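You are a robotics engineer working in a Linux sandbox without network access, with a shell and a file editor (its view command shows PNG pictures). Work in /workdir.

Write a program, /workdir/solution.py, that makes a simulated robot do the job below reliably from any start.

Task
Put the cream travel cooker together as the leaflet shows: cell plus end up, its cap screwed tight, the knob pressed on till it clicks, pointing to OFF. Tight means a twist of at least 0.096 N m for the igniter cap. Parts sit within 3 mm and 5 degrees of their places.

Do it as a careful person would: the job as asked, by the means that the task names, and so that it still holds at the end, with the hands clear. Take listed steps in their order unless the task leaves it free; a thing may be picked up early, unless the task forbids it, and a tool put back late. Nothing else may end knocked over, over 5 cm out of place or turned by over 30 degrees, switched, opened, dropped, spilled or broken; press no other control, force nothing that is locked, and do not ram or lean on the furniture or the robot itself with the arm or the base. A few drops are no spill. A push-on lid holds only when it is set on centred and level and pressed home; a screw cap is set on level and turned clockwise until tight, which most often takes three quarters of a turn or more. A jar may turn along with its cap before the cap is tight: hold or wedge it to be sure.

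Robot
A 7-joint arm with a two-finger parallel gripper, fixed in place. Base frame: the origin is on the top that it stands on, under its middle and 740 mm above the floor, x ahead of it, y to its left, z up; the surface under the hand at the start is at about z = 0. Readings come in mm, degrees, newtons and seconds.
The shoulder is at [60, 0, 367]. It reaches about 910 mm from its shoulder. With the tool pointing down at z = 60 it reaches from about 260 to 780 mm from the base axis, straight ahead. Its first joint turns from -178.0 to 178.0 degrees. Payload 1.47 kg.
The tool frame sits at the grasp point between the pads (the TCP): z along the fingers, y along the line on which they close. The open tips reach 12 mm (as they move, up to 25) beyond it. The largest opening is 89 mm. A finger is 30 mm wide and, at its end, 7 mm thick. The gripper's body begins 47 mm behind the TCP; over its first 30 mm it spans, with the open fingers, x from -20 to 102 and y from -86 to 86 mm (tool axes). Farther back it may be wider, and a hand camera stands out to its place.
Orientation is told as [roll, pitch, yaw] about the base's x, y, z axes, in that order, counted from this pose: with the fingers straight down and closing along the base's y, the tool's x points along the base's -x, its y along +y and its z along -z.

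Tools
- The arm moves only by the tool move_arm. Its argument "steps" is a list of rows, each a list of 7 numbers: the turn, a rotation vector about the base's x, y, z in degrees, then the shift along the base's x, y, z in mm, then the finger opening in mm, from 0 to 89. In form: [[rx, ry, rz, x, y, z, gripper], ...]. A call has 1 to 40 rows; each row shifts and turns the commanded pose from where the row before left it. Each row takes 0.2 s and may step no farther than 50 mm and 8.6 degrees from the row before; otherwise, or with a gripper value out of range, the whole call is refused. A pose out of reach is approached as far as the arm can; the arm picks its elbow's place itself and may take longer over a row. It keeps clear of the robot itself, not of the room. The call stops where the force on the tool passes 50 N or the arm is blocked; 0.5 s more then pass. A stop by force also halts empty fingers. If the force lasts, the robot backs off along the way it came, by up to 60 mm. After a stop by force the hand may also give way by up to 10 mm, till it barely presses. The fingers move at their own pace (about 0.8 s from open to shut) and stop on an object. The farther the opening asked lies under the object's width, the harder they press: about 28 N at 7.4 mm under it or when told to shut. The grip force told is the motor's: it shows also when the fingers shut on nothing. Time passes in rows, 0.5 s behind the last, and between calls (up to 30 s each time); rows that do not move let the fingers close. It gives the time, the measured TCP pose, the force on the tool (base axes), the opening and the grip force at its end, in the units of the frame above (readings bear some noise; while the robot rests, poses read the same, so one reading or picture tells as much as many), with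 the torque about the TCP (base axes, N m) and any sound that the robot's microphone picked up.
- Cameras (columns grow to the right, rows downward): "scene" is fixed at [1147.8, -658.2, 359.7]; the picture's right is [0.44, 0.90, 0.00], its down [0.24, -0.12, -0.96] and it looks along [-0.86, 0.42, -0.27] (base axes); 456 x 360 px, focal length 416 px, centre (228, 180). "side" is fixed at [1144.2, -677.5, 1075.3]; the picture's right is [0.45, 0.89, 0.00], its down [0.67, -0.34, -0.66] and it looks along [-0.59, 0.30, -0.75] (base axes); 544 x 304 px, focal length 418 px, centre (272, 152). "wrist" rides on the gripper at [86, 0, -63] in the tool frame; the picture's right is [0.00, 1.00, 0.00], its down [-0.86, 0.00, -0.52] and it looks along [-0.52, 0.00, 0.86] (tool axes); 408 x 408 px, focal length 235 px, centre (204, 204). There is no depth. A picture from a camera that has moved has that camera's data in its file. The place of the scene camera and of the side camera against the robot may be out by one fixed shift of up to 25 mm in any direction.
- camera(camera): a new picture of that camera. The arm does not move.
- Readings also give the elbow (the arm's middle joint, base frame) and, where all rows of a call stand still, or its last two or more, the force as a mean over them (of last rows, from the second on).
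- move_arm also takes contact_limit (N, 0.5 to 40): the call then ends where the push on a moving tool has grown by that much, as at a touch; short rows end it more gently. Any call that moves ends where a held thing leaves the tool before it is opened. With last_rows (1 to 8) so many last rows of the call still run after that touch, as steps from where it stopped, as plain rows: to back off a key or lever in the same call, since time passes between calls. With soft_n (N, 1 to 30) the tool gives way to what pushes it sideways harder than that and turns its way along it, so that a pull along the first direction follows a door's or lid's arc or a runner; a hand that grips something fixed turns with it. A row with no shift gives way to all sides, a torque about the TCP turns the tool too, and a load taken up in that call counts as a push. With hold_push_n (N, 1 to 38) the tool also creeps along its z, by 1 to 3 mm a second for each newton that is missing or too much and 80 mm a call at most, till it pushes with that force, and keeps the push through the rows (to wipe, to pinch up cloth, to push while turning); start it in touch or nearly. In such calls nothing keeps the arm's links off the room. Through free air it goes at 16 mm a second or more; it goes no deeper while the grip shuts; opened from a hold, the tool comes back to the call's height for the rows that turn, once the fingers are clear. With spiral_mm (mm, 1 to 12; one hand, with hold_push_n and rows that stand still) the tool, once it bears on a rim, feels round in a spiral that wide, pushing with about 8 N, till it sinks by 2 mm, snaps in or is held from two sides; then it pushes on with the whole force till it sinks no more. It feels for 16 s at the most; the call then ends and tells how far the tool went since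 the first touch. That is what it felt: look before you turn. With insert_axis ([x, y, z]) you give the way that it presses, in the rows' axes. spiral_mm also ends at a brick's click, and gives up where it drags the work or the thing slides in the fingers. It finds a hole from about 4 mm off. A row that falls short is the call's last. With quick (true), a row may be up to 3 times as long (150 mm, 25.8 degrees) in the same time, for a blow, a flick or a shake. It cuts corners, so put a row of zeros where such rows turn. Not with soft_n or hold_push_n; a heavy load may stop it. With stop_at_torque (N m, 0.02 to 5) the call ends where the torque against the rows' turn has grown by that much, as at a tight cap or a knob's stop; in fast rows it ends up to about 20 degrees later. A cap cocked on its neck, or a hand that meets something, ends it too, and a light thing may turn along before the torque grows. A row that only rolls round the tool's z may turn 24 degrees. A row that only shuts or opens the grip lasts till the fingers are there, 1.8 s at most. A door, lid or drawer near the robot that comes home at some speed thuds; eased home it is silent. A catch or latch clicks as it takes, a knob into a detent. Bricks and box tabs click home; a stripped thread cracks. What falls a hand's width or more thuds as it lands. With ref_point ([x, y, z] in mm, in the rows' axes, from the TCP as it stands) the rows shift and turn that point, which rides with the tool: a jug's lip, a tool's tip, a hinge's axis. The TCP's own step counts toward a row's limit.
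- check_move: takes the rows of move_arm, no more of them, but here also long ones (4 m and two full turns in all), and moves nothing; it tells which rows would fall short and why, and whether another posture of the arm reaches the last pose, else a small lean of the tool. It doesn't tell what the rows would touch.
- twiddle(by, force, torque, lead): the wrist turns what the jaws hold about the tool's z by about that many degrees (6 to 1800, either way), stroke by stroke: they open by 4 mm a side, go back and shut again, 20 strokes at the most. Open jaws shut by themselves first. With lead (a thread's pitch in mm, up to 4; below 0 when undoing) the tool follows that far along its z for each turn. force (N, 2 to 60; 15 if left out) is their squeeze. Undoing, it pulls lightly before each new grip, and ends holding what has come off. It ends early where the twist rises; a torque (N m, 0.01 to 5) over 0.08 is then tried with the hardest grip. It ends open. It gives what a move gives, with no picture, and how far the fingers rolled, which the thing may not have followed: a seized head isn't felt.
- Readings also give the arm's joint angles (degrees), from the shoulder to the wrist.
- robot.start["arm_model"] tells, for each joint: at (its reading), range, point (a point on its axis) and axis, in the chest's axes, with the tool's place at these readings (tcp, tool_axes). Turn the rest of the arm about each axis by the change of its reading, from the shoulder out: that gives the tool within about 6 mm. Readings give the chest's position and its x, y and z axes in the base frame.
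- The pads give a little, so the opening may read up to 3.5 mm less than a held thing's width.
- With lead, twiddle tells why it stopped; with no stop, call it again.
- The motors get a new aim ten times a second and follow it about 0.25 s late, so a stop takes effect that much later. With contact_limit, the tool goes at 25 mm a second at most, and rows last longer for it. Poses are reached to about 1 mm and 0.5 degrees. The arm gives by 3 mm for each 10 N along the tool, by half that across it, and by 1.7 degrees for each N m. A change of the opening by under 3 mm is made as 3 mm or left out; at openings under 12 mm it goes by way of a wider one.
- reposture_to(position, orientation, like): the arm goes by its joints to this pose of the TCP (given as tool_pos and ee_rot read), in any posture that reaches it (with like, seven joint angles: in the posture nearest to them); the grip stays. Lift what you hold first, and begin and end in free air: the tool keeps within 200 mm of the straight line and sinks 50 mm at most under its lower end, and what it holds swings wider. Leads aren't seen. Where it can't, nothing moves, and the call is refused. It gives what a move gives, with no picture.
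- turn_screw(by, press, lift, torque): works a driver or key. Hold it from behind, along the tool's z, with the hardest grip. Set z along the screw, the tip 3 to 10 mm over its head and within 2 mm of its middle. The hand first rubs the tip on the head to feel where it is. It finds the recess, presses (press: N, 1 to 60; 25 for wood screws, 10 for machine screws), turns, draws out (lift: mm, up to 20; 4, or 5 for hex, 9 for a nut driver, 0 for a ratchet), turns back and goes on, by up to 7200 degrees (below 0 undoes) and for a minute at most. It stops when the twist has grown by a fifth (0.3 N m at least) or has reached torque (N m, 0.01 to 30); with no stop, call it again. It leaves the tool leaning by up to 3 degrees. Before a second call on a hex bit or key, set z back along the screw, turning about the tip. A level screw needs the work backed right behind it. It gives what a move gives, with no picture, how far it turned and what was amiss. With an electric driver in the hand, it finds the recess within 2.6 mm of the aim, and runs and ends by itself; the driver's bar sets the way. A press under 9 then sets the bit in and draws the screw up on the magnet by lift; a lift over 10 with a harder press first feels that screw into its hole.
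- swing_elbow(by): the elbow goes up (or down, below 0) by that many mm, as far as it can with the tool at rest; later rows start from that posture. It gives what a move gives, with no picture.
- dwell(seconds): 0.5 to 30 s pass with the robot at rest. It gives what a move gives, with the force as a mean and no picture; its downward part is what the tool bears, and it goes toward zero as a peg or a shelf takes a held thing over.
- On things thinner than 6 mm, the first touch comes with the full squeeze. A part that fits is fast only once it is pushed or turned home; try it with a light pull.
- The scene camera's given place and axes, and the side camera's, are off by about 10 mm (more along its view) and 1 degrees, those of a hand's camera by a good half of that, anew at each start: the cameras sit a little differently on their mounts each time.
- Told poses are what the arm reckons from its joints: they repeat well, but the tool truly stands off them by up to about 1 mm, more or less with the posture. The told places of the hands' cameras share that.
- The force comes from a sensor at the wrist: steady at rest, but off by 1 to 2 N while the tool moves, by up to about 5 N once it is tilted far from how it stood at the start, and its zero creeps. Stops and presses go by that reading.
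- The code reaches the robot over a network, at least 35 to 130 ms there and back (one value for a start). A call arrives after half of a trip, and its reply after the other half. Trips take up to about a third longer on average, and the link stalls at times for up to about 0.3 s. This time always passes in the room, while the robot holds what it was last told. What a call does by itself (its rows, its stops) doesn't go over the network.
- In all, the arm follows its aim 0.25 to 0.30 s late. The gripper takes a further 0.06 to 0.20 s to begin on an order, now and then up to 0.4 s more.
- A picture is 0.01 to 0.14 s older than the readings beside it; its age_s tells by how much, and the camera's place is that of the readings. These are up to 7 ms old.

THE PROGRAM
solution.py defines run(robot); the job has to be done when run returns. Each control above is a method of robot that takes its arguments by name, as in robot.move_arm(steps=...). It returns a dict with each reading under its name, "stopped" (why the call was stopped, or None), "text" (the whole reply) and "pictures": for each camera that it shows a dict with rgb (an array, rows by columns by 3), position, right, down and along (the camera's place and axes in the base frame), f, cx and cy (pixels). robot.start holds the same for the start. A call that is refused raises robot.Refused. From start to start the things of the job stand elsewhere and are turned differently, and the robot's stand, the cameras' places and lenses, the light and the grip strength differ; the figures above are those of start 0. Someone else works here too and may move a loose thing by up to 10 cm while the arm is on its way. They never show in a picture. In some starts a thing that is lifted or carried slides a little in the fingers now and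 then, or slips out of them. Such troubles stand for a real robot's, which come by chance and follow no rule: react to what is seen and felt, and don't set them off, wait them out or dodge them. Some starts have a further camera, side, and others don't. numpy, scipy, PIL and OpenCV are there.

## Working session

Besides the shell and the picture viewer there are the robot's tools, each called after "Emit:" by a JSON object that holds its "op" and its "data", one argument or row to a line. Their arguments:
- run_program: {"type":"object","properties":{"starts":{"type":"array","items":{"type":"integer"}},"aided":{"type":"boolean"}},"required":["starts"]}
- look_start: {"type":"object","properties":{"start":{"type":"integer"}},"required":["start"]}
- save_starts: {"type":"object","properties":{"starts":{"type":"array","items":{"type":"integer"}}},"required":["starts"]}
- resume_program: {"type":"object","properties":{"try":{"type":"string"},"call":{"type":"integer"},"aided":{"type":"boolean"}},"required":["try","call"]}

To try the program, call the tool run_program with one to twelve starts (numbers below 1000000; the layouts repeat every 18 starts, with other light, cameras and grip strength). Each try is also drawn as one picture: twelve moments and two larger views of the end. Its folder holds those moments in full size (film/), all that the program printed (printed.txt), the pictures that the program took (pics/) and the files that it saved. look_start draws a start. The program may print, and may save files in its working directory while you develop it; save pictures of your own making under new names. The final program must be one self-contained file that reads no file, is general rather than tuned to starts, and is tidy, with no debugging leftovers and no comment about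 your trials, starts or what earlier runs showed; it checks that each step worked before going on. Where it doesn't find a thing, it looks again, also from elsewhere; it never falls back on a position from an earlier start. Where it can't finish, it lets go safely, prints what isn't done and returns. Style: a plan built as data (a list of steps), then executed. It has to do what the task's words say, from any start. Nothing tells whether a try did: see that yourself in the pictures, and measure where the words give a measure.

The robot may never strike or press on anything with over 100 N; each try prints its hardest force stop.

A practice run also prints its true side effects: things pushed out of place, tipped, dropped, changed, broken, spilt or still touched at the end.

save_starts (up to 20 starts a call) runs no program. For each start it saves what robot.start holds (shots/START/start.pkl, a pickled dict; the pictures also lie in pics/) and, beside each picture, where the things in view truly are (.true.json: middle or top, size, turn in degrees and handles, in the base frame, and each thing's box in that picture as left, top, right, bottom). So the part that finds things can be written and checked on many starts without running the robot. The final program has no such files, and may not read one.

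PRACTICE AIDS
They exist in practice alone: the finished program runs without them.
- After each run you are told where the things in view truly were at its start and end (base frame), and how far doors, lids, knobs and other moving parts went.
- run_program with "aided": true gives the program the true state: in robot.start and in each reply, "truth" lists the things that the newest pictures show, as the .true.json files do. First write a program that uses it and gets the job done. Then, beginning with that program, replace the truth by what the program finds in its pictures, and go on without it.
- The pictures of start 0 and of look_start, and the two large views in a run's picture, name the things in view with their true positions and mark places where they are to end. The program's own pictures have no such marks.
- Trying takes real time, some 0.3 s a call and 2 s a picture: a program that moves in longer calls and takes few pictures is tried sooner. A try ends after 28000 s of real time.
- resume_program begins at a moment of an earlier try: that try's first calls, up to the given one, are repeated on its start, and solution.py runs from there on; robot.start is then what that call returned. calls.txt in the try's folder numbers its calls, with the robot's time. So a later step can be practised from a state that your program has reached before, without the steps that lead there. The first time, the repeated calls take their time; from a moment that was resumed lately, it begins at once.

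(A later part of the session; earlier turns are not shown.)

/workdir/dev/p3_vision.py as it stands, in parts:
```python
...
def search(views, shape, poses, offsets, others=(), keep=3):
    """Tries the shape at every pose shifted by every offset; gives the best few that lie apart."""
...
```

```bash
cd /workdir; cat dev/p6_job.py
```

```text
# ---------------------------------------------------------------- getting about and finding things

SEEN, CLEARLY_SEEN = 0.3, 0.4
STEADY = (0.4, 0.4, FIXED, FIXED, FIXED, 0.15)
STANDING = (9, 9, 0.3, FIXED, FIXED, 5)
SEATED = (1, 1, 3, 3, 3, 3)
IN_HAND = (1, 0.3, 3, 0.5, 5, 1)
CAMERA = (86, 0, -63)
CALIBRATION_POSES = ((70, 290, 0), (0, 150, -45), (0, 150, -135), (0, 150, 45), (0, 150, 135), (-70, 290, 90))


class Scout:
    """Takes the hand camera about, and keeps the bench up to date with what it shows."""

    def __init__(self, robot):
        self.robot, self.arm, self.mount, self.bench = robot, Arm(robot), Mount(), Bench()
        self.held = None    # the part between the fingers
        self.hold = None    # its pose in the tool's frame

    def look(self):
        near = [(fingers(round(self.arm.gap)), self.arm.pose)]
        return View(self.robot.camera(camera="wrist")["pictures"]["wrist"], self.mount, near)

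    def travel(self, target):
        """Goes to a pose, as high as it takes to pass over everything on the way."""
        arm, start = self.arm, self.arm.aim
        body = np.vstack([PALM_POINTS, finger_points(round(max(arm.gap, arm.opening)))])
        if self.held:
            body = np.vstack([body, carry(self.hold, self.held.shape.cloud[::3])])
        for height in np.arange(min(start[2, 3], target[2, 3]), 700, 15):
            ends = [arm.drawn_in(shift(z=max(height - pose[2, 3], 0)) @ pose) for pose in (start, target)]
            way = arm.path(*ends, 25, 15)
            if height > 400 or all(self.bench.clearances(carry(pose, body)).min() > 20 for pose in way):
                break
        if height > start[2, 3] + 1:
            arm.move(ends[0], 20)
        if height > target[2, 3] + 1:
            arm.move(ends[1])
        arm.move(target)

    def overhead(self, azimuth):
        """The pose from which the camera looks straight down from high up."""
        pose = tool_pose((0, 0, 0), azimuth + 180, 31)
        eye = self.arm.shoulder * [1, 1, 0] + 480 * heading(azimuth) + 600 * UP
        return put(pose, eye - carry(pose, CAMERA))

    def view_of(self, point, roll=0):
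        """Looks at a point from a forearm's length above it, or as nearly so as the arm can."""
        azimuth = self.arm.azimuth(point)
        upright = tool_pose(40 * heading(azimuth + roll) + 235 * UP, azimuth + 180 + roll)
        options = [(abs(swing) / 5, shift(*point) @ turn(*swing * heading(azimuth + 90)) @ upright)
                   for swing in range(-50, 51, 10)]
        self.travel(min(options, key=lambda option: option[0] + self.arm.strain(option[1])
                        + self.bench.crowding(option[1], OPEN))[1])
        return self.look()

    def find_cooker(self):
        """Finds the cooker from high up, then calibrates the camera's mount on it."""
        arm = self.arm
        ahead = arm.azimuth(self.robot.start["tool_pos"])
        self.mount.offset = np.eye(4)
        arm.move(shift(z=420 - arm.pose[2, 3]) @ arm.pose)
        arm.raise_elbow(self.overhead(ahead))
        for aside in (0, -45, -90, 45, 90):
            arm.move(self.overhead(ahead + aside))
            view = self.look()
            cooker, likeness = spot_cooker(view, place(view.camera), 450)
            note("cooker", cooker, likeness)
            if likeness > SEEN:
                break
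        else:
            raise Trouble("the cooker is nowhere to be seen")
        middle, views = carry(cooker, COOKER.middle * [1, 1, 0]), []
        azimuth = arm.azimuth(middle)
        for out, height, roll in CALIBRATION_POSES:
            arm.move(tool_pose(middle + out * heading(azimuth) + height * UP, azimuth + 180 + roll))
            views.append(self.look())
        cooker = calibrate(views, self.mount, cooker)
        note("cooker", cooker, *[view.likeness(COOKER, cooker) for view in views])
        note("mount", self.mount.offset)
        if min(view.likeness(COOKER, cooker) for view in views) < CLEARLY_SEEN:
            raise Trouble("the views of the cooker do not agree")
        self.bench.cooker = cooker

    def survey(self):
        """Finds the leaflet and the large parts from high up, then the small ones beside the bowl."""
        bench, views = self.bench, []
        for aside in (40, 0, -40):
            self.travel(self.overhead(self.arm.azimuth(place(bench.cooker)) + aside))
            views.append(self.look())

        def in_views(shape, level, yaws, pixels_apart):
            poses, others = [], bench.things(STAND)
            for view in views:
                start = shift(*place(view.camera)[:2], level)
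                offsets = grid((380, 380, 0), pixels_apart * view.pixel_size(place(start)))
                poses += search([view], shape, spun(start, yaws), offsets, others)
            return best_fit(views, shape, poses, FLAT, others, reaches=(6, 4, 3, 2, 2))

        bench.loose, bench.scenery = {}, {STAND: np.eye(4)}
        leaflet, likeness = in_views(LEAFLET, 0, range(0, 360, 6), 4.5)
        note("leaflet", leaflet, likeness)
        if likeness > 0.22:
            bench.scenery[LEAFLET] = leaflet
        for part, yaws in ((PAN_TRIVET, range(0, 90, 5)), (SPILL_BOWL, [0])):
            self.accept(part, *in_views(part.shape, TRAY_FLOOR, yaws, 2), least=0.2)
        self.locate(SPILL_BOWL)
        self.survey_tray(place(bench.loose.get(SPILL_BOWL, bench.cooker)))

    def survey_tray(self, bowl):
        bench, view = self.bench, self.view_of(bowl)
        bench.clearing = bowl
        for part in (GAS_BURNER, FLAME_CROWN, IGNITER_CELL, GAS_KNOB, IGNITER_CAP):
            shape, level = (CELL_IN_HOLDER, HOLDER_FLOOR) if part is IGNITER_CELL else (part.shape, 0)
            self.accept(part, *spot(view, shape, [shift(*bowl[:2], TRAY_FLOOR + level)], 220, bench.things()))
            if shape is CELL_IN_HOLDER and part in bench.loose:
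                bench.scenery[HOLDER] = bench.loose[part]
        tray, likeness = spot(view, TRAY, spun(shift(*bowl[:2]), range(0, 90, 3)), 100, bench.things())
        note("tray", tray, likeness)
        if likeness > 0.2:
            bench.scenery[TRAY_RIM] = tray

    def accept(self, part, pose, likeness, least=SEEN):
        note(part.name, pose, likeness)
        if likeness > least:
            self.bench.record(part, pose)
        else:
            self.bench.lose(part, place(pose if likeness else self.bench.cooker))

    def examine(self, part, point):
        """Looks at a place from three sides; gives the likeliest pose of a part there, and its likeness."""
        views = [self.view_of(point * [1, 1, 0], roll) for roll in (-80, 80, 0)][::-1]
        pose, likeness = self.on_seat(part, views)
        if likeness < CLEARLY_SEEN:
            ways = attitudes(60, range(0, 90, 15)) if part is PAN_TRIVET else attitudes(180, [0])
            pose, likeness = spot_fallen(views, part.shape, ways, point, self.bench.things())
            pose = settle_spin(part, views[0], pose, turn(z=bearing(pose[:3, 2])) @ turn(y=tilt_of(pose)))
        note(part.name, pose, likeness, "tilt", tilt_of(pose), *[view.likeness(part.shape, pose, self.bench.things()) for view in views])
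        return pose, likeness

    def locate(self, part):
        """Looks for a lost part where it was last, then at places farther and farther off."""
        bench = self.bench
        if part not in bench.lost:
            return
        self.arm.opening = OPEN
        for point in bench.lost[part] + np.array(sorted(grid((660, 660, 0), 220), key=length)):
            if not 120 < length((point - self.arm.shoulder)[:2]) < 920 or length(point - place(bench.cooker)) > 560:
                continue
            pose, likeness = self.examine(part, point)
            if likeness > SEEN and length((place(pose) - point)[:2]) > 70:
                pose, likeness = self.examine(part, place(pose))
            if likeness > CLEARLY_SEEN:
                bench.record(part, pose)
                return
        raise Trouble(f"the {part.name} is nowhere to be seen")

    def sight(self, part, view, leeway):
        """Finds a loose part anew, and makes sure that it has not moved by more than the leeway."""
        bench = self.bench
        before, shape = bench.loose[part], bench.guise(part)
        for span, swing, least in ((8, 0, SEEN), (130, 45, CLEARLY_SEEN)):
            yaws = range(-swing, swing + 1, 5) if part is PAN_TRIVET else [0]
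            seen, likeness = spot(view, shape, spun(before, yaws), span, bench.things(shape))
            note(part.name, seen, likeness)
            if likeness > least:
                break
        else:
            bench.lose(part, place(before))
            raise Trouble(f"the {part.name} is not where it was")
        bench.loose[part] = settle_spin(part, view, seen, before)
        if shape is CELL_IN_HOLDER:
            bench.scenery[HOLDER] = seen
        if length(place(seen) - place(before)) > leeway:
            raise Trouble(f"the {part.name} has moved")

    def sight_cooker(self, view):
        """Refines the cooker's pose; if it has been moved, finds it anew and has the step begin again."""
        bench = self.bench
        load = [(self.held.shape, self.arm.pose @ self.hold)] if self.held else []
        seen, likeness = best_fit([view], COOKER, [bench.cooker], STEADY, load + bench.things(COOKER))
        note("cooker", seen, likeness)
        if likeness > CLEARLY_SEEN:
            bench.cooker = seen
            return
        for roll in (0, -80, 80):
            view = self.view_of(carry(bench.cooker, COOKER.middle), roll)
            view.near += [(self.held.shape, self.arm.pose @ self.hold)] if self.held else []
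            seen, likeness = spot(view, COOKER, spun(bench.cooker, range(-48, 49, 3)), 140)
            note("cooker", seen, likeness)
            if likeness > SEEN:
                bench.cooker = seen
                break
        raise Trouble("the cooker is not where it was")

    def on_seat(self, part, views):
        """The pose of a part that is taken to be on its seat, and how well the views bear it out."""
        due = self.bench.cooker @ shift(*part.seat)
        starts = [shift(z=rise) @ due for rise in (0, 2, 4, 7)]
        seen, likeness = best_fit(views, part.shape, starts, SEATED, self.bench.things(part.shape))
        seen = settle_spin(part, views[0], seen, due)
        note("seated", inverse(due) @ seen, likeness)
        return seen, likeness

    def track(self, view):
        """Follows the held part as it slides or swings between the pads."""
        tool, part = self.arm.pose, self.held
        if self.dropped():
            raise Trouble(f"the {part.name} has left the fingers")
        pads, before = tool @ shift(z=fingertip(part.width) - 6), tool @ self.hold
        swung = [pads @ turn(y=swing) @ inverse(pads) @ before for swing in range(-24, 25, 3)]
        offsets = grid((5, 0, 10), 1.25) @ tool[:3, :3].T - 6 * UP
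        others, least = self.bench.things(), 0.2
        for starts in ([before], search([view], part.shape, [before], offsets, others),
                       search([view], part.shape, swung, offsets, others)):
            seen, likeness = best_fit([view], part.shape, starts, IN_HAND, others, frame=pads)
            if likeness > least + 0.05:
                self.hold, least = inverse(tool) @ settle_spin(part, view, seen, before), likeness
        note("hold", self.hold, least)
        note(part.name, tool @ self.hold)

    def dropped(self):
        return self.held is not None and self.arm.gap < self.held.width - 3.5


# ---------------------------------------------------------------- handling

class Job(Scout):
    """The actions of the plan. Each one checks its outcome, and does nothing if it is not needed."""

    def __init__(self, robot):
        super().__init__(robot)
        self.origin = None  # the pose from which the held part was taken
        self.goal = None    # the pose at which it is to be set down, in the cooker's frame
        self.balked = []    # grasps that the hand could not get to

    def easiest(self, part, ways):
        """Of the ways to take and set down a part, the one that is least awkward for arm and hand."""
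        arm, bench, shape = self.arm, self.bench, self.bench.guise(part)

        def strain(tool):
            return arm.strain(tool, tool @ shift(z=-95), shift(z=70) @ tool)

        best = (np.inf, None, None)
        for cost, grasp, goals in sorted(((cost + strain(grasp), grasp, goals) for cost, grasp, goals in ways),
                                         key=itemgetter(0)):
            if cost >= best[0]:
                break
            cost += sum(8 * ramp(length(turn_between(grasp, other)), 40, 0) for other in self.balked)
            cost += bench.crowding(grasp, part.width + 18, shape) + bench.crowding(grasp @ shift(z=-50), OPEN, shape)
            grip = inverse(bench.loose[part]) @ grasp
            ends = [(cost + strain(goal @ grip), goal) for goal in goals if cost < best[0]]
            for total, goal in sorted(ends, key=itemgetter(0)):
                if total < best[0]:
                    total += bench.crowding(goal @ grip, part.width + 10, shape, spare=14 + part.settles)
                if total < best[0]:
                    best = total, grasp, goal
        if best[1] is None:
            raise Trouble(f"the hand cannot get at the {part.name}")
        note("grasp", best[1], best[0], arm.roll(best[1]), slant_of(best[1]), slant_of(best[2] @ inverse(bench.loose[part]) @ best[1]), tilt_of(best[2]))
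        return best[1:]

    def take(self, part, ways):
        """Closes in on a loose part, looking again at each stage, then grips and lifts it."""
        arm, bench, views = self.arm, self.bench, []
        shape, arm.opening = bench.guise(part), OPEN
        for back, leeway in ((95, 30), (50, 3)):
            before = bench.loose[part]
            grasp, goal = self.easiest(part, ways(part))
            self.travel(grasp @ shift(z=-back))
            views.append(self.look())
            self.sight(part, views[-1], leeway)
        pose = settle_spin(part, views[1], fit(views, shape, bench.loose[part], STANDING), before)
        arm.grip(part.width + 18)
        self.reach_in(pose @ inverse(before) @ grasp)
        self.sight(part, self.look(), 2.5)
        arm.grip(0)
        if not -3.5 < arm.gap - part.width < 7.5:
            bench.lose(part, place(pose))
            raise Trouble(f"the fingers did not close on the {part.name}")
        view = self.look()
        pose = settle_spin(part, view, fit([view], shape, bench.loose.pop(part), FLAT), pose)
        self.held, self.hold = part, inverse(arm.pose) @ pose
        self.origin, self.goal = pose, inverse(bench.cooker) @ goal
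        note("hold", self.hold)
        note(part.name, pose)
        if arm.touches(shift(z=35) @ arm.aim, 5, 9):
            if not self.dropped():
                self.held, bench.loose[part] = None, pose
            raise Trouble(f"the {part.name} did not come up with the hand")
        self.balked.clear()
        arm.sounds.clear()
        self.track(self.look())

    def reach_in(self, grasp):
        if self.arm.touches(grasp, 5, 5) and length(place(self.arm.pose) - place(grasp)) > 3:
            self.balked.append(grasp)
            raise Trouble("the fingers met something on their way in")

    def over_goal(self, rise):
        return shift(z=rise) @ self.bench.cooker @ self.goal @ inverse(self.hold)

    def let_go(self, part):
        """Opens the fingers a little and draws them back."""
        arm, self.held = self.arm, None
        arm.grip(max(arm.gap, part.width) + 12)
        arm.move(arm.pose @ shift(z=-55), 10)
        arm.grip(OPEN)

    def set_down(self, part):
        """Lowers the held part until it bears on what is under its goal, and leaves it there."""
        arm = self.arm
        self.travel(self.over_goal(30))
        self.track(self.look())
        arm.move(self.over_goal(20), 10)
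        arm.touches(self.over_goal(-6), 1.5, 3)
        self.bench.lose(part, carry(arm.pose @ self.hold, part.shape.middle))
        self.let_go(part)

    def stand_up(self, part):
        """Sets a part that has toppled back on its foot, a quarter turn at a time."""
        for _ in range(4):
            if part not in self.bench.loose or not part.waist or tilt_of(self.bench.loose[part]) < TOPPLED:
                return
            self.take(part, self.bench.ways_to_right)
            self.set_down(part)
            self.locate(part)
        raise Trouble(f"the {part.name} does not stay upright")

    def pick(self, part):
        if part in self.bench.loose:
            self.take(part, self.bench.ways_to_seat)

    def seat(self, part):
        """Lines the held part up with its seat by sight, lowers it by touch and lets it go."""
        if self.held is not part:
            return
        arm, lead = self.arm, part.entry - part.seat[2]

        def proud():
            return (arm.pose @ self.hold)[2, 3] - part.seat[2] - part.settles - part.sinks

        self.travel(self.over_goal(lead + 35))
        for rise in (8, 4):
            view = self.look()
            self.track(view)
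            self.sight_cooker(view)
            if arm.touches(self.over_goal(lead + rise), 5, 6):
                raise Trouble(f"the {part.name} met something over its seat")
        arm.touches(self.over_goal(-4), 1.5, 3)
        note("proud", arm.pose @ self.hold, proud())
        if proud() > 1.5 and part.waist and not self.dropped():
            arm.feel_in()
            note("proud", arm.pose @ self.hold, proud())
        self.sight_cooker(self.look())
        if proud() > 4.5 or self.dropped():
            raise Trouble(f"the {part.name} did not go into its seat")
        self.bench.seated[part] = shift(z=part.sinks) @ self.goal
        self.let_go(part)

    def straddle(self, part):
        """Sets the open fingers around a part that sits on the cooker, and makes sure of how it sits."""
        arm, bench = self.arm, self.bench

        def grasp():
            point = carry(bench.cooker, part.seat) + (part.sinks + 9.5) * UP
            options = (grip_at(part, point, arm.azimuth(point) + 210, lean) for lean in LEANS)
            return min(options, key=lambda tool: slant_of(tool) + arm.strain(tool))

        arm.opening = part.width + 14
        self.travel(grasp() @ shift(z=-50))
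        self.sight_cooker(self.look())
        self.reach_in(grasp())
        view = self.look()
        self.sight_cooker(view)
        self.accept(part, *self.on_seat(part, [view]))
        if part not in bench.seated:
            raise Trouble(f"the {part.name} does not sit level on its seat")

    def screw(self, part):
        """Turns the cap clockwise until it resists with twice the twist that counts as tight."""
        self.straddle(part)
        stopped = None
        for _ in range(2):
            stopped = stopped or self.arm.call("twiddle", by=900, force=20, torque=0.2, lead=2)["stopped"]
        self.arm.take_stock()
        self.let_go(part)
        if "torque asked" not in str(stopped):
            raise Trouble(f"the {part.name} did not get tight")

    def press(self, part):
        """Turns the knob to point at OFF and pushes it down, a little harder each time, until it clicks."""
        arm, bench = self.arm, self.bench
        self.straddle(part)
        arm.grip(0)
        twist = part.twist(bench.seated[part])
        if abs(twist) > 1:
            arm.move(nudged(arm.aim, carry(bench.cooker, part.seat), np.r_[0, 0, 0, 0, 0, -twist]))
        for _ in range(40):
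            if not arm.heard("snap", "click") and arm.force[2] < 44:
                arm.nudge(np.r_[np.clip(arm.force[:2] / 6, -1.5, 1.5), -1.5])
        arm.ease()
        self.let_go(part)
        if not arm.heard("snap", "click"):
            bench.loose[part] = bench.cooker @ bench.seated.pop(part)
            raise Trouble(f"the {part.name} did not click")

    def inspect(self, part):
        """Makes sure that a part is home; in doubt, looks from other sides too."""
        bench, view = self.bench, self.look()

        def home():
            return part in bench.seated and part.is_home(bench.seated[part])

        self.sight_cooker(view)
        self.accept(part, *self.on_seat(part, [view]))
        if not home():
            bench.lose(part, carry(bench.cooker, part.seat))
            self.locate(part)
        if not home():
            raise Trouble(f"the {part.name} does not sit as it should")

    def stand_clear(self):
        self.sight_cooker(self.view_of(carry(self.bench.cooker, COOKER.middle)))

    def recover(self):
        """Frees the hand after a trouble, so that the step can begin anew."""
        arm = self.arm
        arm.wait()
        arm.ease()
        if self.dropped():
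            self.bench.lose(self.held, carry(arm.pose @ self.hold, self.held.shape.middle))
            self.held = None
        if not self.held and arm.opening == 0:
            arm.grip(arm.gap + 14)
        arm.touches(arm.drawn_in(shift(z=40) @ arm.pose), 5, 12)

    def give_up(self):
        """Puts back what is held and leaves the hand open above the table."""
        if self.held:
            self.goal = inverse(self.bench.cooker) @ self.origin
            with suppress(Trouble):
                self.set_down(self.held)
        if self.held:
            self.arm.touches(shift(z=-self.arm.pose[2, 3]) @ self.arm.pose, 5, 4)
            self.let_go(self.held)
        self.recover()


# ---------------------------------------------------------------- the plan

@dataclass(frozen=True)
class Step:
    title: str
    actions: tuple
    arguments: tuple = ()


BRING = (Job.locate, Job.stand_up, Job.pick, Job.seat)
ATTEMPTS = 7
PLAN = [
    Step("find the cooker", (Job.find_cooker,)),
    Step("find the parts", (Job.survey,)),
    Step("set the spill bowl into the well", (*BRING, Job.inspect), (SPILL_BOWL,)),
    Step("set the burner on the jet", (*BRING, Job.inspect), (GAS_BURNER,)),
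    Step("set the flame crown on top", (*BRING, Job.inspect), (FLAME_CROWN,)),
    Step("set the trivet on the deck", (*BRING, Job.inspect), (PAN_TRIVET,)),
    Step("put the cell in, plus end up", (*BRING, Job.inspect), (IGNITER_CELL,)),
    Step("screw the cap on tight", (*BRING, Job.screw, Job.inspect), (IGNITER_CAP,)),
    Step("press the knob on, pointing to OFF", (*BRING, Job.press, Job.inspect), (GAS_KNOB,)),
    Step("take the hand away", (Job.stand_clear,)),
]


def carry_out(job, step):
    """Tries a step until it works; returns None, or the last trouble."""
    problem = None
    for _ in range(ATTEMPTS):
        try:
            for action in step.actions:
                note("== " + step.title, None, action.__name__)
                action(job, *step.arguments)
            return None
        except Trouble as trouble:
            note("TROUBLE", None, str(trouble))
            print(f"{step.title}: {trouble}")
            problem = trouble
        with suppress(Trouble):
            job.recover()
    return problem


def run(robot):
    job = Job(robot)
    for index, step in enumerate(PLAN):
        if carry_out(job, step):
            with suppress(Trouble):
                job.give_up()
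            print("Not done:", "; ".join(left.title for left in PLAN[index:]))
            return
    print("The cooker is put together.")
```

```bash
cd /workdir; cat dev/debug.py dev/judge.py dev/off.py
```

```text
import pickle as _pk, time as _time
_NAMES = dict(bowl='steel spill bowl', burner='grey burner', crown='brass flame crown', trivet='black trivet', cell='igniter cell', cap='igniter cap', knob='red gas knob', cooker='cream travel cooker', leaflet='cooker leaflet')
_MID = dict(bowl=(0, 0, 17), burner=(0, 0, 23), crown=(0, 0, 10), trivet=(0, 0, 31), cell=(0, 0, 25), cap=(0, 0, 12), knob=(0, 0, 11), cooker=(33, 11, 42), leaflet=(0, 96, 133))
_T = {}; _LOG = []
def _log(s): _LOG.append(s.replace("the force on the tool changed by as much as was asked; the commanded pose now lies on the row's line, as far along as the tool got", 'TOUCH').replace('move_ar ', ''))
def _f(v, n=1): return '[' + ' '.join('%.*f' % (n, x) for x in v) + ']'
def note(name, pose=None, *more):
    s = '   # %s' % name
    if pose is not None: s += ' %s yaw %.1f zax %s' % (_f(place(pose)), yaw_of(pose), _f(np.degrees(np.arcsin(np.clip(pose[:2, 2], -1, 1)))))
    s += ' ' + ' '.join('%.2f' % m if not isinstance(m, str) else m for m in more)
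    t = _T.get(_NAMES.get(name))
    if t and pose is not None: s += '   ERR %s yaw %.1f true tilt %s' % (_f(carry(pose, _MID[name]) - t['centre']), wrap(yaw_of(pose) - t['yaw'], 90 if name == 'trivet' else 360), t['tilt'])
    _log(s)
_STD = ('time', 'tool_pos', 'ee_rot', 'ft_force', 'wrist_torque', 'finger_gap', 'grasp_force', 'joint angles', 'elbow', 'joints allow', 'chest', 'taken', 'stops so far')
class _Spy:
    def __init__(s, r):
        s._r = r; s.start = r.start; s.Refused = r.Refused; s._n = 0; s._last = r.start
        _T.update({t['name']: t for t in r.start.get('truth', [])})
    def __getattr__(s, k):
        def f(**a):
            s._n += 1; o = getattr(s._r, k)(**a)
            _T.update({t['name']: t for t in o.get('truth') or []})
            if k == 'camera':
                l = s._last; _log('%d pic' % s._n)
                _pk.dump(dict(pic=o['pictures'][a['camera']], truth=dict(_T), tool=(l['tool_pos'], l['ee_rot'], l['finger_gap'])), open('v%03d.pkl' % s._n, 'wb'))
            elif 'tool_pos' in o:
                s._last = o; st = a.pop('steps', None)
                ex = ' | '.join(l for l in o['text'].splitlines() if not l.startswith(_STD) and not l.startswith('mean'))
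                _log('%d t%.0f %s %s%s -> %s %s F%s T%s gap %.1f/%.0f q %s el%.0f %s' % (s._n, o['time'], k[:7], '%dx%s g%.0f ' % (len(st), _f(np.sum(st, 0)[2:6], 0), st[-1][6]) if st else '', a if a and k != 'reposture_to' else '', _f(o['tool_pos']), _f(o['ee_rot']), _f(o['ft_force']), _f(o['wrist_torque'], 2), o['finger_gap'], o['grasp_force'], _f(np.array(o['joint angles'])[[2, 3, 6]], 0), o['elbow'][2], ('!! ' + ex if ex else '') + (' STOP ' + o['stopped'] if o['stopped'] and o['stopped'] not in ex else '')))
            else: _log('%d %s %s' % (s._n, k, o['text']))
            return o
        return f
_run = run
def run(robot):
    t0 = _time.time(); _LOG.clear(); _T.clear()
    try: _run(_Spy(robot))
    finally:
        _log('real %.0f s, cpu %.0f s' % (_time.time() - t0, _time.process_time())); open('log.txt', 'w').write('\n'.join(_LOG) + '\n')
exec(open('/workdir/dev/off.py').read())
Z=dict(bowl=71,burner=77,crown=103,trivet=101,cell=65,cap=82,knob=83)
for d in sorted(glob.glob('/workdir/runs/%s*'%sys.argv[1]),key=lambda d:int(d.split('start')[1])):
    log=open(d+'/log.txt').read(); v=load(sorted(glob.glob(d+'/v*.pkl'))[-1],Mount()); bad=[]; worst=0
    if v.truth:
        c=tpose(v,'cooker')
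        for n,p in PARTS.items():
            t=v.truth[NAMES[n]]; e=carry(inverse(c),t['centre'])-[*p.seat[:2],Z[n]]; y=wrap(t['yaw']-yaw_of(c),p.period) if p.period else 0; worst=max(worst,length(e))
            if length(e)>3.2 or t['tilt']>2 or abs(y)>2: bad.append('%s %s tilt %d yaw %d'%(n,e.round(),t['tilt'],y))
    F=max(length([float(x) for x in f.split()]) for f in re.findall(r' F\[(.*?)\]',log))
    print(os.path.basename(d),'worst %.1f'%worst,bad,'F%.0f'%F,'elbow',min(map(int,re.findall(r' el(\d+)',log))),'spirals',log.count('spiral_mm'),'troubles',log.count('TROUBLE'),log.splitlines()[-1])
import glob,os,pickle,time,sys
exec(''.join(open(f).read() for f in sorted(glob.glob('/workdir/dev/p[0-9]_*.py'))))
np.set_printoptions(precision=2,suppress=True,linewidth=200)
NAMES=dict(bowl='steel spill bowl',burner='grey burner',crown='brass flame crown',trivet='black trivet',cell='igniter cell',cap='igniter cap',knob='red gas knob',cooker='cream travel cooker',leaflet='cooker leaflet',holder='cell holder')
def load(f,mount):
    o=pickle.load(open(f,'rb'));tool=shift(*o['tool'][0]);tool[:3,:3]=Rotation.from_euler('xyz',o['tool'][1],degrees=True).as_matrix();tool=tool@DOWN
    v=View(o['pic'],mount,[(Shape(finger_blocks(o['tool'][2])),tool)]);v.truth=o.get('truth');v.tool=tool;v.o=o;return v
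def tpose(v,k):
    t=v.truth[NAMES[k]];p=shift(*t['centre'][:2],t['foot_top_z'][0])@turn(z=t['yaw'])
    return p@shift(-33,-11,0) if k=='cooker' else p@shift(0,-96,0) if k=='leaflet' else p
def draw(v,things,sc=2,others=()):
    im=cv2.resize(np.clip(v.image,0,255).astype(np.uint8)[...,::-1],None,fx=sc,fy=sc,interpolation=cv2.INTER_CUBIC).copy()
    for sh,p in things:
        P,n=v.outline(sh,p,3,True);ok=v.shows(P,others)
        for u,k in zip(v.project(P),ok):
            u=np.rint((u+.5)*sc-.5).astype(int)
            if (u>=0).all() and (u<408*sc).all(): im[u[1],u[0]]=(0,255,0) if k else (255,0,255)
    return im
import re
def mount_of(d):
    l=[x for x in open(d+'/log.txt') if '# mount' in x][-1]; n=[float(x) for x in re.findall(r'-?\d+\.\d+',l)]
    m=Mount(); m.offset=shift(*n[:3])@turn(-n[5],n[4],n[3])
    if os.path.exists(d+'/mount.npy'): m.offset=np.load(d+'/mount.npy')
    return m
def pics_of(d,title):
    out=[];cur=None
    for l in open(d+'/log.txt'):
        if '# == ' in l: cur=l.split('== ')[1].split()
        if l.endswith(' pic\n') and title in ' '.join(cur[:-1]): out.append((d+'/v%03d.pkl'%int(l.split()[0]),cur[-1]))
    return out
def crop(v,p,r,out=300,things=()):
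    c=v.project(p); h=r/v.pixel_size(p); sc=out/(2*h)
    M=np.array([[sc,0,out/2-sc*c[0]],[0,sc,out/2-sc*c[1]]]); im=cv2.warpAffine(v.o['pic']['rgb'][...,::-1].copy(),M,(out,out),flags=cv2.INTER_CUBIC)
    for sh,ps in things:
        P,n=v.outline(sh,ps,3,True)
        for u in v.project(P)@M[:,:2].T+M[:,2]: cv2.circle(im,(int(round(u[0])),int(round(u[1]))),1,(0,255,0),-1)
    return im
def sheet(ims,n,f='/tmp/m.png'):
    ims=ims+[ims[0]*0]*(-len(ims)%n); cv2.imwrite(f,np.vstack([np.hstack(ims[i:i+n]) for i in range(0,len(ims),n)]))

PARTS={p.name:p for p in (SPILL_BOWL,GAS_BURNER,FLAME_CROWN,PAN_TRIVET,IGNITER_CELL,IGNITER_CAP,GAS_KNOB)}
MID=dict(bowl=17,burner=23,crown=10,trivet=31,cell=25,cap=12,knob=11)
def note(*a): pass
class FakeRobot:
    start=pickle.load(open('/workdir/shots/0/start.pkl','rb')); Refused=ValueError
def fake(v,skip=None):
    j=Job(FakeRobot); t=v.o['tool']; j.arm.reading=dict(tool_pos=t[0],ee_rot=t[1],finger_gap=t[2],ft_force=[0,0,0]); j.bench.cooker=tpose(v,'cooker')
    for n,p in PARTS.items():
        if n!=skip and NAMES[n] in v.truth: j.bench.record(p,tpose(v,n))
    if NAMES['holder'] in v.truth: j.bench.scenery[HOLDER]=tpose(v,'holder')@shift(z=4)
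    if NAMES['leaflet'] in v.truth: j.bench.scenery[LEAFLET]=tpose(v,'leaflet')
    t=v.truth['second draining tray']; j.bench.scenery[TRAY_RIM]=shift(*t['centre'][:2])@turn(z=t['yaw']); j.bench.clearing=carry(j.bench.scenery[TRAY_RIM],[-40,48,4])
    return j
```

View /workdir/start0/pics/000_side.png

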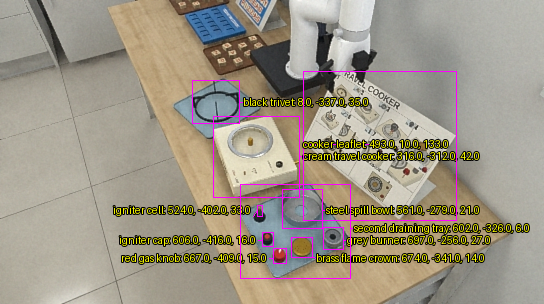

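```bash
cd /workdir; ls runs; ls runs/015_start11 | head -20; grep -n "TROUBLE" runs/015_*/log.txt; python3 dev/judge.py 015
```

```text
002_start4
003_start0
004_start10
005_start10
007_start9
008_start0
008_start1
008_start2
008_start3
009_start12
009_start14
009_start16
009_start33
009_start5
009_start6
009_start8
009_start9
010_start10
011_start10
012_start10
013_start0
013_start1
013_start2
014_start0
014_start3
014_start4
014_start5
014_start6
014_start7
014_start8
014_start9
015_start11
015_start12
015_start13
015_start3
015_start6
015_start9
calls.txt
film
film.png
log.txt
pics
printed.txt
solution.py
v005.pkl
v007.pkl
v009.pkl
v011.pkl
v013.pkl
v015.pkl
v017.pkl
v019.pkl
v021.pkl
v023.pkl
v025.pkl
v027.pkl
v029.pkl
runs/015_start11/log.txt:336:   # TROUBLE the cooker is not where it was
runs/015_start11/log.txt:354:   # TROUBLE the cooker is not where it was
runs/015_start11/log.txt:372:   # TROUBLE the cooker is not where it was
runs/015_start11/log.txt:390:   # TROUBLE the cooker is not where it was
runs/015_start13/log.txt:204:   # TROUBLE the trivet did not come up with the hand
runs/015_start9/log.txt:203:   # TROUBLE the trivet did not come up with the hand
runs/015_start9/log.txt:397:   # TROUBLE the knob has moved
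015_start3 worst 1.2 [] F22 elbow 430 spirals 1 troubles 0 real 605 s, cpu 50 s
015_start6 worst 2.2 [] F30 elbow 514 spirals 3 troubles 0 real 662 s, cpu 50 s
015_start9 worst 1.4 [] F21 elbow 434 spirals 1 troubles 2 real 692 s, cpu 125 s
015_start11 worst 1.3 [] F25 elbow 459 spirals 1 troubles 4 real 671 s, cpu 77 s
015_start12 worst 1.4 [] F23 elbow 437 spirals 1 troubles 0 real 586 s, cpu 47 s
015_start13 worst 1.3 [] F24 elbow 449 spirals 1 troubles 1 real 690 s, cpu 119 s
```

```bash
cd /workdir; sed -n 318,420p runs/015_start11/log.txt | cut -c1-220
```

```text
159 t288 21x[0 -0 0 -28] g0 {'contact_limit': 3} -> [263.3 -299.4 102.6] [0.1 0.0 130.8] F[-0.3 -0.8 0.8] T[0.12 -0.05 0.00] gap 30.0/28 q [2 151 -6] el647 !! stopped in row 15: TOUCH
   # proud [263.5 -298.7 74.2] yaw -29.1 zax [-0.1 0.1] 0.16
160 pic
   # cooker [320.6 -426.5 0.0] yaw 91.1 zax [-0.0 -0.0] 0.44   ERR [-1.0 1.3 0.0] yaw 0.1 true tilt 0
161 t290 3x[0 0 0 0] g43  -> [263.3 -299.4 102.6] [0.1 0.0 130.8] F[0.1 -0.5 0.4] T[0.07 0.01 0.00] gap 43.3/0 q [2 151 -6] el647 
162 t292 8x[0 0 0 55] g43  -> [263.3 -299.1 158.1] [0.1 0.0 130.8] F[0.0 -0.3 0.3] T[0.02 0.00 0.00] gap 43.3/0 q [2 151 -6] el661 
163 t294 3x[0 0 0 0] g89  -> [263.3 -299.1 158.0] [0.1 0.0 130.8] F[0.0 -0.2 0.3] T[0.02 0.00 -0.01] gap 88.8/0 q [2 151 -6] el661 
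   # == screw the cap on tight screw
164 t296 6x[23 -0 1 0] g45  -> [263.0 -299.3 157.9] [0.1 0.0 154.4] F[0.0 -0.2 0.2] T[0.02 0.00 -0.01] gap 44.3/0 q [1 151 -30] el661 
165 pic
   # cooker [320.3 -426.3 0.0] yaw 91.0 zax [-0.0 -0.0] 0.68   ERR [-1.3 1.5 0.0] yaw 0.0 true tilt 0
166 t299 12x[-0 -0 1 -50] g45 {'contact_limit': 5} -> [262.8 -297.3 108.0] [0.1 0.0 154.4] F[-0.1 -0.5 0.2] T[0.06 -0.01 0.00] gap 44.3/0 q [0 152 -30] el650 
167 pic
   # cooker [320.5 -426.3 0.0] yaw 91.0 zax [-0.0 -0.0] 0.37   ERR [-1.1 1.5 0.0] yaw 0.0 true tilt 0
168 t301 5x[0 0 0 45] g45  -> [262.9 -297.3 153.5] [0.1 0.0 154.4] F[0.0 -0.3 0.3] T[0.04 0.00 -0.01] gap 44.3/0 q [0 152 -30] el661 
169 t304 9x[-31 79 -129 130] g45  -> [342.2 -426.3 283.6] [0.2 -0.1 123.5] F[0.1 -0.1 0.2] T[0.01 0.01 -0.02] gap 44.3/0 q [-2 112 -0] el646 
170 pic
   # cooker [320.6 -426.5 0.0] yaw 91.1 zax [-0.0 -0.0] 0.57   ERR [-1.0 1.2 0.0] yaw 0.1 true tilt 0
   # TROUBLE the cooker is not where it was
171 t312 3x[0 0 0 0] g45  -> [342.2 -426.2 283.6] [0.2 -0.1 123.5] F[0.2 -0.1 0.3] T[0.01 0.02 -0.02] gap 44.3/0 q [-2 112 -0] el646 
172 t314 11x[0 0 0 40] g45 {'contact_limit': 12} -> [342.0 -426.8 322.4] [0.2 -0.1 123.5] F[-0.3 -0.5 0.2] T[0.06 -0.05 -0.01] gap 44.3/0 q [-2 108 -0] el649 
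   # == screw the cap on tight locate
   # == screw the cap on tight stand_up
   # == screw the cap on tight pick
   # == screw the cap on tight seat
   # == screw the cap on tight screw
173 t317 10x[31 -79 128 -164] g45  -> [262.6 -298.6 158.5] [-0.1 -0.1 154.3] F[0.0 -0.4 0.6] T[0.05 -0.01 -0.02] gap 44.3/0 q [-3 151 -30] el661 
174 pic
   # cooker [320.6 -426.2 0.0] yaw 91.0 zax [-0.0 -0.0] 0.67   ERR [-1.0 1.6 0.0] yaw 0.0 true tilt 0
175 t321 13x[0 0 0 -50] g45 {'contact_limit': 5} -> [263.2 -298.6 108.0] [-0.1 -0.1 154.3] F[-0.1 0.0 0.7] T[-0.01 -0.03 -0.01] gap 44.3/0 q [-3 151 -31] el649 
176 pic
   # cooker [320.5 -426.3 0.0] yaw 91.0 zax [-0.0 -0.0] 0.38   ERR [-1.1 1.5 0.0] yaw 0.0 true tilt 0
177 t323 5x[0 0 0 45] g45  -> [262.8 -298.2 153.3] [-0.1 -0.1 154.3] F[-0.1 -0.5 0.3] T[0.05 -0.03 -0.02] gap 44.3/0 q [-4 151 -30] el661 
178 t325 9x[-31 79 -128 130] g45  -> [341.7 -426.9 283.5] [-0.1 0.1 123.6] F[-0.2 -0.1 0.3] T[0.00 -0.03 -0.01] gap 44.3/0 q [-1 112 -0] el646 
179 pic
   # cooker [320.8 -426.6 0.0] yaw 91.1 zax [-0.0 -0.0] 0.58   ERR [-0.8 1.2 0.0] yaw 0.1 true tilt 0
   # TROUBLE the cooker is not where it was
180 t333 3x[0 0 0 0] g45  -> [341.6 -426.8 283.4] [-0.1 0.1 123.6] F[-0.1 0.0 0.1] T[-0.01 -0.03 0.00] gap 44.3/0 q [-1 112 -0] el646 
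181 t336 11x[0 0 0 40] g45 {'contact_limit': 12} -> [341.9 -426.7 323.1] [-0.1 0.2 123.6] F[-0.3 -0.5 0.3] T[0.06 -0.06 -0.01] gap 44.3/0 q [-1 108 -0] el650 
   # == screw the cap on tight locate
   # == screw the cap on tight stand_up
   # == screw the cap on tight pick
   # == screw the cap on tight seat
   # == screw the cap on tight screw
182 t338 10x[31 -79 128 -165] g45  -> [262.9 -298.7 158.0] [-0.1 -0.2 154.0] F[-0.2 -0.2 0.4] T[0.03 -0.03 -0.01] gap 44.3/0 q [-2 151 -30] el661 
183 pic
   # cooker [320.6 -426.2 0.0] yaw 91.1 zax [-0.0 -0.0] 0.70   ERR [-1.1 1.6 0.0] yaw 0.1 true tilt 0
184 t342 12x[0 0 0 -50] g45 {'contact_limit': 5} -> [262.8 -299.0 108.2] [-0.1 -0.2 154.0] F[0.0 -0.2 0.5] T[0.02 -0.01 -0.01] gap 44.3/0 q [-2 151 -30] el649 
185 pic
   # cooker [320.5 -426.5 0.0] yaw 91.0 zax [-0.0 -0.0] 0.38   ERR [-1.1 1.3 0.0] yaw 0.0 true tilt 0
186 t344 5x[0 0 0 45] g45  -> [263.0 -299.2 153.3] [0.0 -0.1 154.0] F[0.0 -0.1 0.3] T[-0.01 -0.01 -0.01] gap 44.3/0 q [-2 151 -30] el660 
187 t346 9x[-31 79 -128 130] g45  -> [342.4 -426.2 283.7] [0.0 0.2 123.4] F[-0.2 0.3 0.7] T[-0.06 -0.04 -0.01] gap 44.3/0 q [-4 112 -0] el646 
188 pic
   # cooker [320.6 -426.6 0.0] yaw 91.2 zax [-0.0 -0.0] 0.58   ERR [-1.1 1.2 0.0] yaw 0.2 true tilt 0
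   # TROUBLE the cooker is not where it was
189 t354 3x[0 0 0 0] g45  -> [342.3 -426.1 283.6] [0.0 0.2 123.4] F[-0.2 0.3 0.4] T[-0.06 -0.02 -0.01] gap 44.3/0 q [-4 112 -0] el646 
190 t357 11x[0 0 0 40] g45 {'contact_limit': 12} -> [342.3 -426.6 323.1] [0.0 0.2 123.4] F[-0.3 -0.2 0.1] T[0.02 -0.05 -0.02] gap 44.3/0 q [-5 108 -0] el650 
   # == screw the cap on tight locate
   # == screw the cap on tight stand_up
   # == screw the cap on tight pick
   # == screw the cap on tight seat
   # == screw the cap on tight screw
191 t359 10x[31 -79 128 -165] g45  -> [262.6 -298.6 158.3] [0.1 -0.3 154.2] F[0.1 -0.4 0.3] T[0.06 0.01 -0.02] gap 44.3/0 q [-5 151 -29] el661 
192 pic
   # cooker [320.6 -426.3 0.0] yaw 91.1 zax [-0.0 -0.0] 0.67   ERR [-1.0 1.5 0.0] yaw 0.1 true tilt 0
193 t363 13x[0 1 0 -50] g45 {'contact_limit': 5} -> [263.0 -298.8 107.4] [0.0 0.1 154.2] F[0.0 -0.1 0.5] T[0.00 -0.02 -0.01] gap 44.3/0 q [0 152 -30] el649 
194 pic
   # cooker [320.4 -426.3 0.0] yaw 91.0 zax [-0.0 -0.0] 0.37   ERR [-1.2 1.5 0.0] yaw 0.0 true tilt 0
195 t365 5x[0 0 0 45] g45  -> [263.1 -298.9 152.4] [0.0 0.1 154.2] F[-0.5 0.1 0.3] T[-0.03 -0.07 -0.03] gap 44.3/0 q [-0 151 -30] el660 
196 t368 9x[-31 79 -128 130] g45  -> [341.6 -427.3 282.9] [0.2 -0.1 123.7] F[-0.4 -0.2 0.4] T[0.02 -0.07 -0.02] gap 44.3/0 q [-2 112 -1] el646 
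197 pic
   # cooker [320.7 -426.6 0.0] yaw 91.2 zax [-0.0 -0.0] 0.57   ERR [-1.1 1.1 0.0] yaw 0.2 true tilt 0
   # TROUBLE the cooker is not where it was
198 t375 3x[0 0 0 0] g45  -> [341.6 -427.2 282.8] [0.2 -0.1 123.7] F[-0.5 0.1 0.3] T[-0.03 -0.07 -0.01] gap 44.3/0 q [-2 112 -1] el646 
199 t378 11x[0 0 0 40] g45 {'contact_limit': 12} -> [341.7 -426.5 322.1] [0.2 -0.1 123.8] F[-0.2 -0.1 0.1] T[-0.01 -0.03 -0.02] gap 44.3/0 q [-3 108 -0] el650 
   # == screw the cap on tight locate
   # == screw the cap on tight stand_up
   # == screw the cap on tight pick
   # == screw the cap on tight seat
   # == screw the cap on tight screw
200 t381 10x[30 -79 128 -164] g45  -> [263.0 -298.6 158.4] [0.0 -0.1 154.0] F[0.0 0.0 0.3] T[-0.02 -0.01 -0.01] gap 44.3/0 q [-3 151 -30] el661 
201 pic
   # cooker [320.5 -426.4 0.0] yaw 91.1 zax [-0.0 -0.0] 0.68   ERR [-1.1 1.4 0.0] yaw 0.1 true tilt 0
202 t384 13x[0 0 0 -50] g45 {'contact_limit': 5} -> [262.7 -299.2 107.8] [0.0 -0.1 154.0] F[-0.4 0.1 0.5] T[-0.03 -0.07 -0.01] gap 44.3/0 q [-3 151 -31] el649 
203 pic
   # cooker [320.5 -426.3 0.0] yaw 91.1 zax [-0.0 -0.0] 0.40   ERR [-1.1 1.5 0.0] yaw 0.1 true tilt 0
   # seated [-0.3 -0.6 4.4] yaw 0.0 zax [-0.1 0.8] 0.72
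   # cap [263.7 -298.7 74.4] yaw 91.1 zax [-0.8 -0.1] 0.72   ERR [-0.5 1.3 0.4] yaw 33.1 true tilt 0
204 t436 twiddle {'by': 900, 'force': 20, 'torque': 0.2, 'lead': 2} -> [263.5 -299.6 104.9] [-0.1 -0.3 16.3] F[-0.3 -0.1 -0.2] T[0.00 -0.05 -0.01] gap 47.2/0 q [-40 151 91] el645 !! fingers rolled: 732.0 | strokes: 6 | s
205 t437 3x[0 0 0 0] g59  -> [263.6 -299.5 104.8] [-0.1 -0.3 16.4] F[-0.5 -0.1 0.0] T[0.00 -0.09 -0.01] gap 59.2/0 q [-40 151 91] el645 
206 t439 8x[0 -0 0 55] g59  -> [263.3 -299.4 159.5] [-0.1 -0.3 16.4] F[-0.2 0.0 -0.2] T[-0.02 -0.03 -0.02] gap 59.2/0 q [-50 151 110] el661 
207 t441 3x[0 0 0 0] g89  -> [263.3 -299.4 159.4] [-0.1 -0.3 16.4] F[-0.3 0.1 -0.1] T[-0.02 -0.06 -0.01] gap 88.8/0 q [-50 151 110] el661 
   # == screw the cap on tight inspect
208 pic
   # cooker [320.6 -426.5 0.0] yaw 91.0 zax [-0.0 -0.0] 0.64   ERR [-1.0 1.3 0.0] yaw 0.0 true tilt 0
   # seated [-0.0 0.0 0.2] yaw -0.0 zax [-0.6 -0.6] 0.73
   # cap [263.2 -298.5 70.2] yaw 91.0 zax [0.6 -0.6] 0.73   ERR [-0.6 1.4 0.2] yaw 31.0 true tilt 0
   # == press the knob on, pointing to OFF locate
   # == press the knob on, pointing to OFF stand_up
   # == press the knob on, pointing to OFF pick
   # grasp [377.9 -23.9 38.1] yaw -70.0 zax [0.0 0.0] 6.78 -65.70 0.00 0.00 0.00
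209 t445 15x[94 115 276 -26] g89  -> [377.6 -23.7 133.8] [-0.1 0.0 109.9] F[-0.3 -0.2 0.2] T[0.02 -0.04 -0.01] gap 88.8/0 q [-24 160 69] el663 
210 pic
```

```bash
cd /workdir; for d in runs/015_*; do python3 - $d <<'E'
import sys,re
cur=None;out=[]
for l in open(sys.argv[1]+'/log.txt'):
    if '# == ' in l: w=l.split('== ')[1].split(); cur=(w[2] if w[2] not in('spill','flame') else w[3])+':'+w[-1]
    m=re.search(r'# cooker .*?zax \[.*?\] ([\d.]+) ',l)
    if m and float(m.group(1))<0.55: out.append('%s %s'%(cur,m.group(1)))
print(sys.argv[1],out)
E
done
```

```text
runs/015_start11 ['cooker:find_cooker 0.49', 'burner:seat 0.54', 'burner:seat 0.50', 'cell:seat 0.45', 'cap:seat 0.44', 'cap:screw 0.37', 'cap:screw 0.38', 'cap:screw 0.38', 'cap:screw 0.37', 'cap:screw 0.40', 'knob:seat 0.54', 'knob:seat 0.46']
runs/015_start12 ['cooker:find_cooker 0.48', 'cooker:find_cooker 0.53', 'bowl:seat 0.49', 'burner:seat 0.51', 'knob:seat 0.47']
runs/015_start13 ['cap:screw 0.51', 'knob:seat 0.54', 'knob:seat 0.47', 'knob:press 0.46']
runs/015_start3 ['cooker:find_cooker 0.43', 'bowl:seat 0.54', 'burner:seat 0.52', 'burner:seat 0.49', 'burner:seat 0.45', 'crown:seat 0.54', 'crown:seat 0.52', 'cell:seat 0.46', 'cap:seat 0.49', 'knob:seat 0.53', 'knob:seat 0.52', 'knob:seat 0.49', 'knob:press 0.47']
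runs/015_start6 ['cooker:find_cooker 0.40', 'cell:seat 0.52', 'knob:seat 0.47', 'knob:press 0.43']
runs/015_start9 ['cap:screw 0.49', 'knob:press 0.53']
```

```bash
cd /workdir; for d in runs/015_*; do python3 - $d <<'E'
import sys,re
cur=None;out=[]
for l in open(sys.argv[1]+'/log.txt'):
    if '# == ' in l: w=l.split('== ')[1].split(); cur=(w[2] if w[2] not in('spill','flame') else w[3]); act=w[-1]
    m=re.search(r'# seated (\[.*?\]) yaw (\S+) zax (\[.*?\]) ([\d.]+)',l)
    if m and act=='inspect': out.append('%s %s y%s %s %s'%(cur,*m.groups()))
print(sys.argv[1]); print('   '+'\n   '.join(out))
E
done; cat runs/015_start6/printed.txt | tail -20
```

```text
runs/015_start11
   bowl [0.3 -0.2 -0.9] y0.0 [0.3 -0.8] 0.77
   burner [0.4 -0.1 -0.2] y-0.0 [-0.3 -0.3] 0.71
   crown [0.1 0.5 -0.3] y-0.0 [-0.5 -0.0] 0.73
   trivet [-0.4 1.1 -1.1] y-0.1 [-0.2 -0.6] 0.77
   cell [-0.1 -0.0 1.2] y-0.0 [-0.6 -0.2] 0.64
   cap [-0.0 0.0 0.2] y-0.0 [-0.6 -0.6] 0.73
   knob [-0.3 0.5 -1.3] y1.7 [0.1 0.1] 0.67
runs/015_start12
   bowl [0.2 0.3 -0.4] y0.0 [0.9 -0.7] 0.77
   burner [0.4 0.7 -0.4] y-0.0 [-0.5 -0.6] 0.68
   crown [-0.2 -0.7 -0.3] y-0.0 [-0.7 -0.3] 0.67
   trivet [0.1 0.2 -0.5] y0.0 [-0.9 0.1] 0.70
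   cell [0.1 0.5 0.2] y-0.0 [-1.4 -0.8] 0.60
   cap [-0.2 -0.1 0.6] y0.0 [-0.2 0.1] 0.81
   knob [0.1 0.9 -1.4] y0.5 [-0.2 -0.4] 0.58
runs/015_start13
   bowl [-0.4 0.1 1.5] y0.0 [0.4 -0.6] 0.60
   burner [-0.6 -0.0 0.2] y-0.0 [-0.2 -0.1] 0.76
   crown [-0.6 0.4 -0.7] y0.0 [-0.4 0.2] 0.67
   trivet [-0.0 0.9 -0.5] y-0.1 [-0.6 -0.2] 0.72
   cell [-0.2 -0.1 0.8] y-0.0 [-0.0 -0.5] 0.69
   cap [0.1 0.1 0.3] y-0.0 [-0.5 -0.4] 0.85
   knob [-0.1 -0.1 -0.7] y-0.7 [0.0 -0.2] 0.78
runs/015_start3
   bowl [0.1 0.4 -0.5] y-0.0 [0.7 0.4] 0.83
   burner [-0.2 0.1 -0.4] y0.0 [0.5 -0.3] 0.73
   crown [0.5 -0.1 -0.6] y0.0 [0.5 -0.4] 0.71
   trivet [0.3 -0.6 -1.2] y-0.1 [0.5 0.2] 0.79
   cell [0.4 1.3 2.0] y0.0 [0.7 -3.1] 0.20
   cell [0.6 0.5 -0.2] y-0.0 [-0.4 -0.9] 0.42
   cap [-0.1 -0.1 1.7] y0.0 [0.0 -0.1] 0.77
   knob [-0.6 -0.2 -1.0] y-2.3 [-0.1 0.1] 0.60
runs/015_start6
   bowl [-0.6 0.5 -0.1] y-0.0 [0.3 0.5] 0.82
   burner [-0.0 -0.2 -0.1] y-0.0 [-0.2 -0.2] 0.70
   crown [0.1 -1.0 -0.5] y-0.0 [-0.2 -0.3] 0.72
   trivet [-0.6 -0.4 -0.4] y0.3 [0.2 -0.5] 0.75
   cell [-0.2 0.6 -0.3] y-0.0 [-0.9 -0.5] 0.64
   cap [-0.1 -0.6 0.8] y0.0 [-0.1 1.0] 0.78
   knob [0.3 1.1 -0.7] y-0.4 [-0.2 0.2] 0.67
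runs/015_start9
   bowl [-0.4 0.2 -0.3] y-0.0 [-0.4 -0.5] 0.80
   burner [-0.2 -0.5 -0.4] y0.0 [-0.1 0.3] 0.69
   crown [-0.3 0.1 -0.7] y-0.0 [0.3 0.6] 0.76
   trivet [0.5 -0.6 -1.0] y-0.7 [-0.4 -0.1] 0.76
   cell [-0.0 -0.0 -0.3] y-0.0 [-0.1 -0.4] 0.61
   cap [0.2 0.3 0.6] y-0.0 [-0.2 -0.3] 0.76
   knob [0.2 -0.2 -1.5] y-0.1 [0.0 -0.1] 0.71
The cooker is put together.
```

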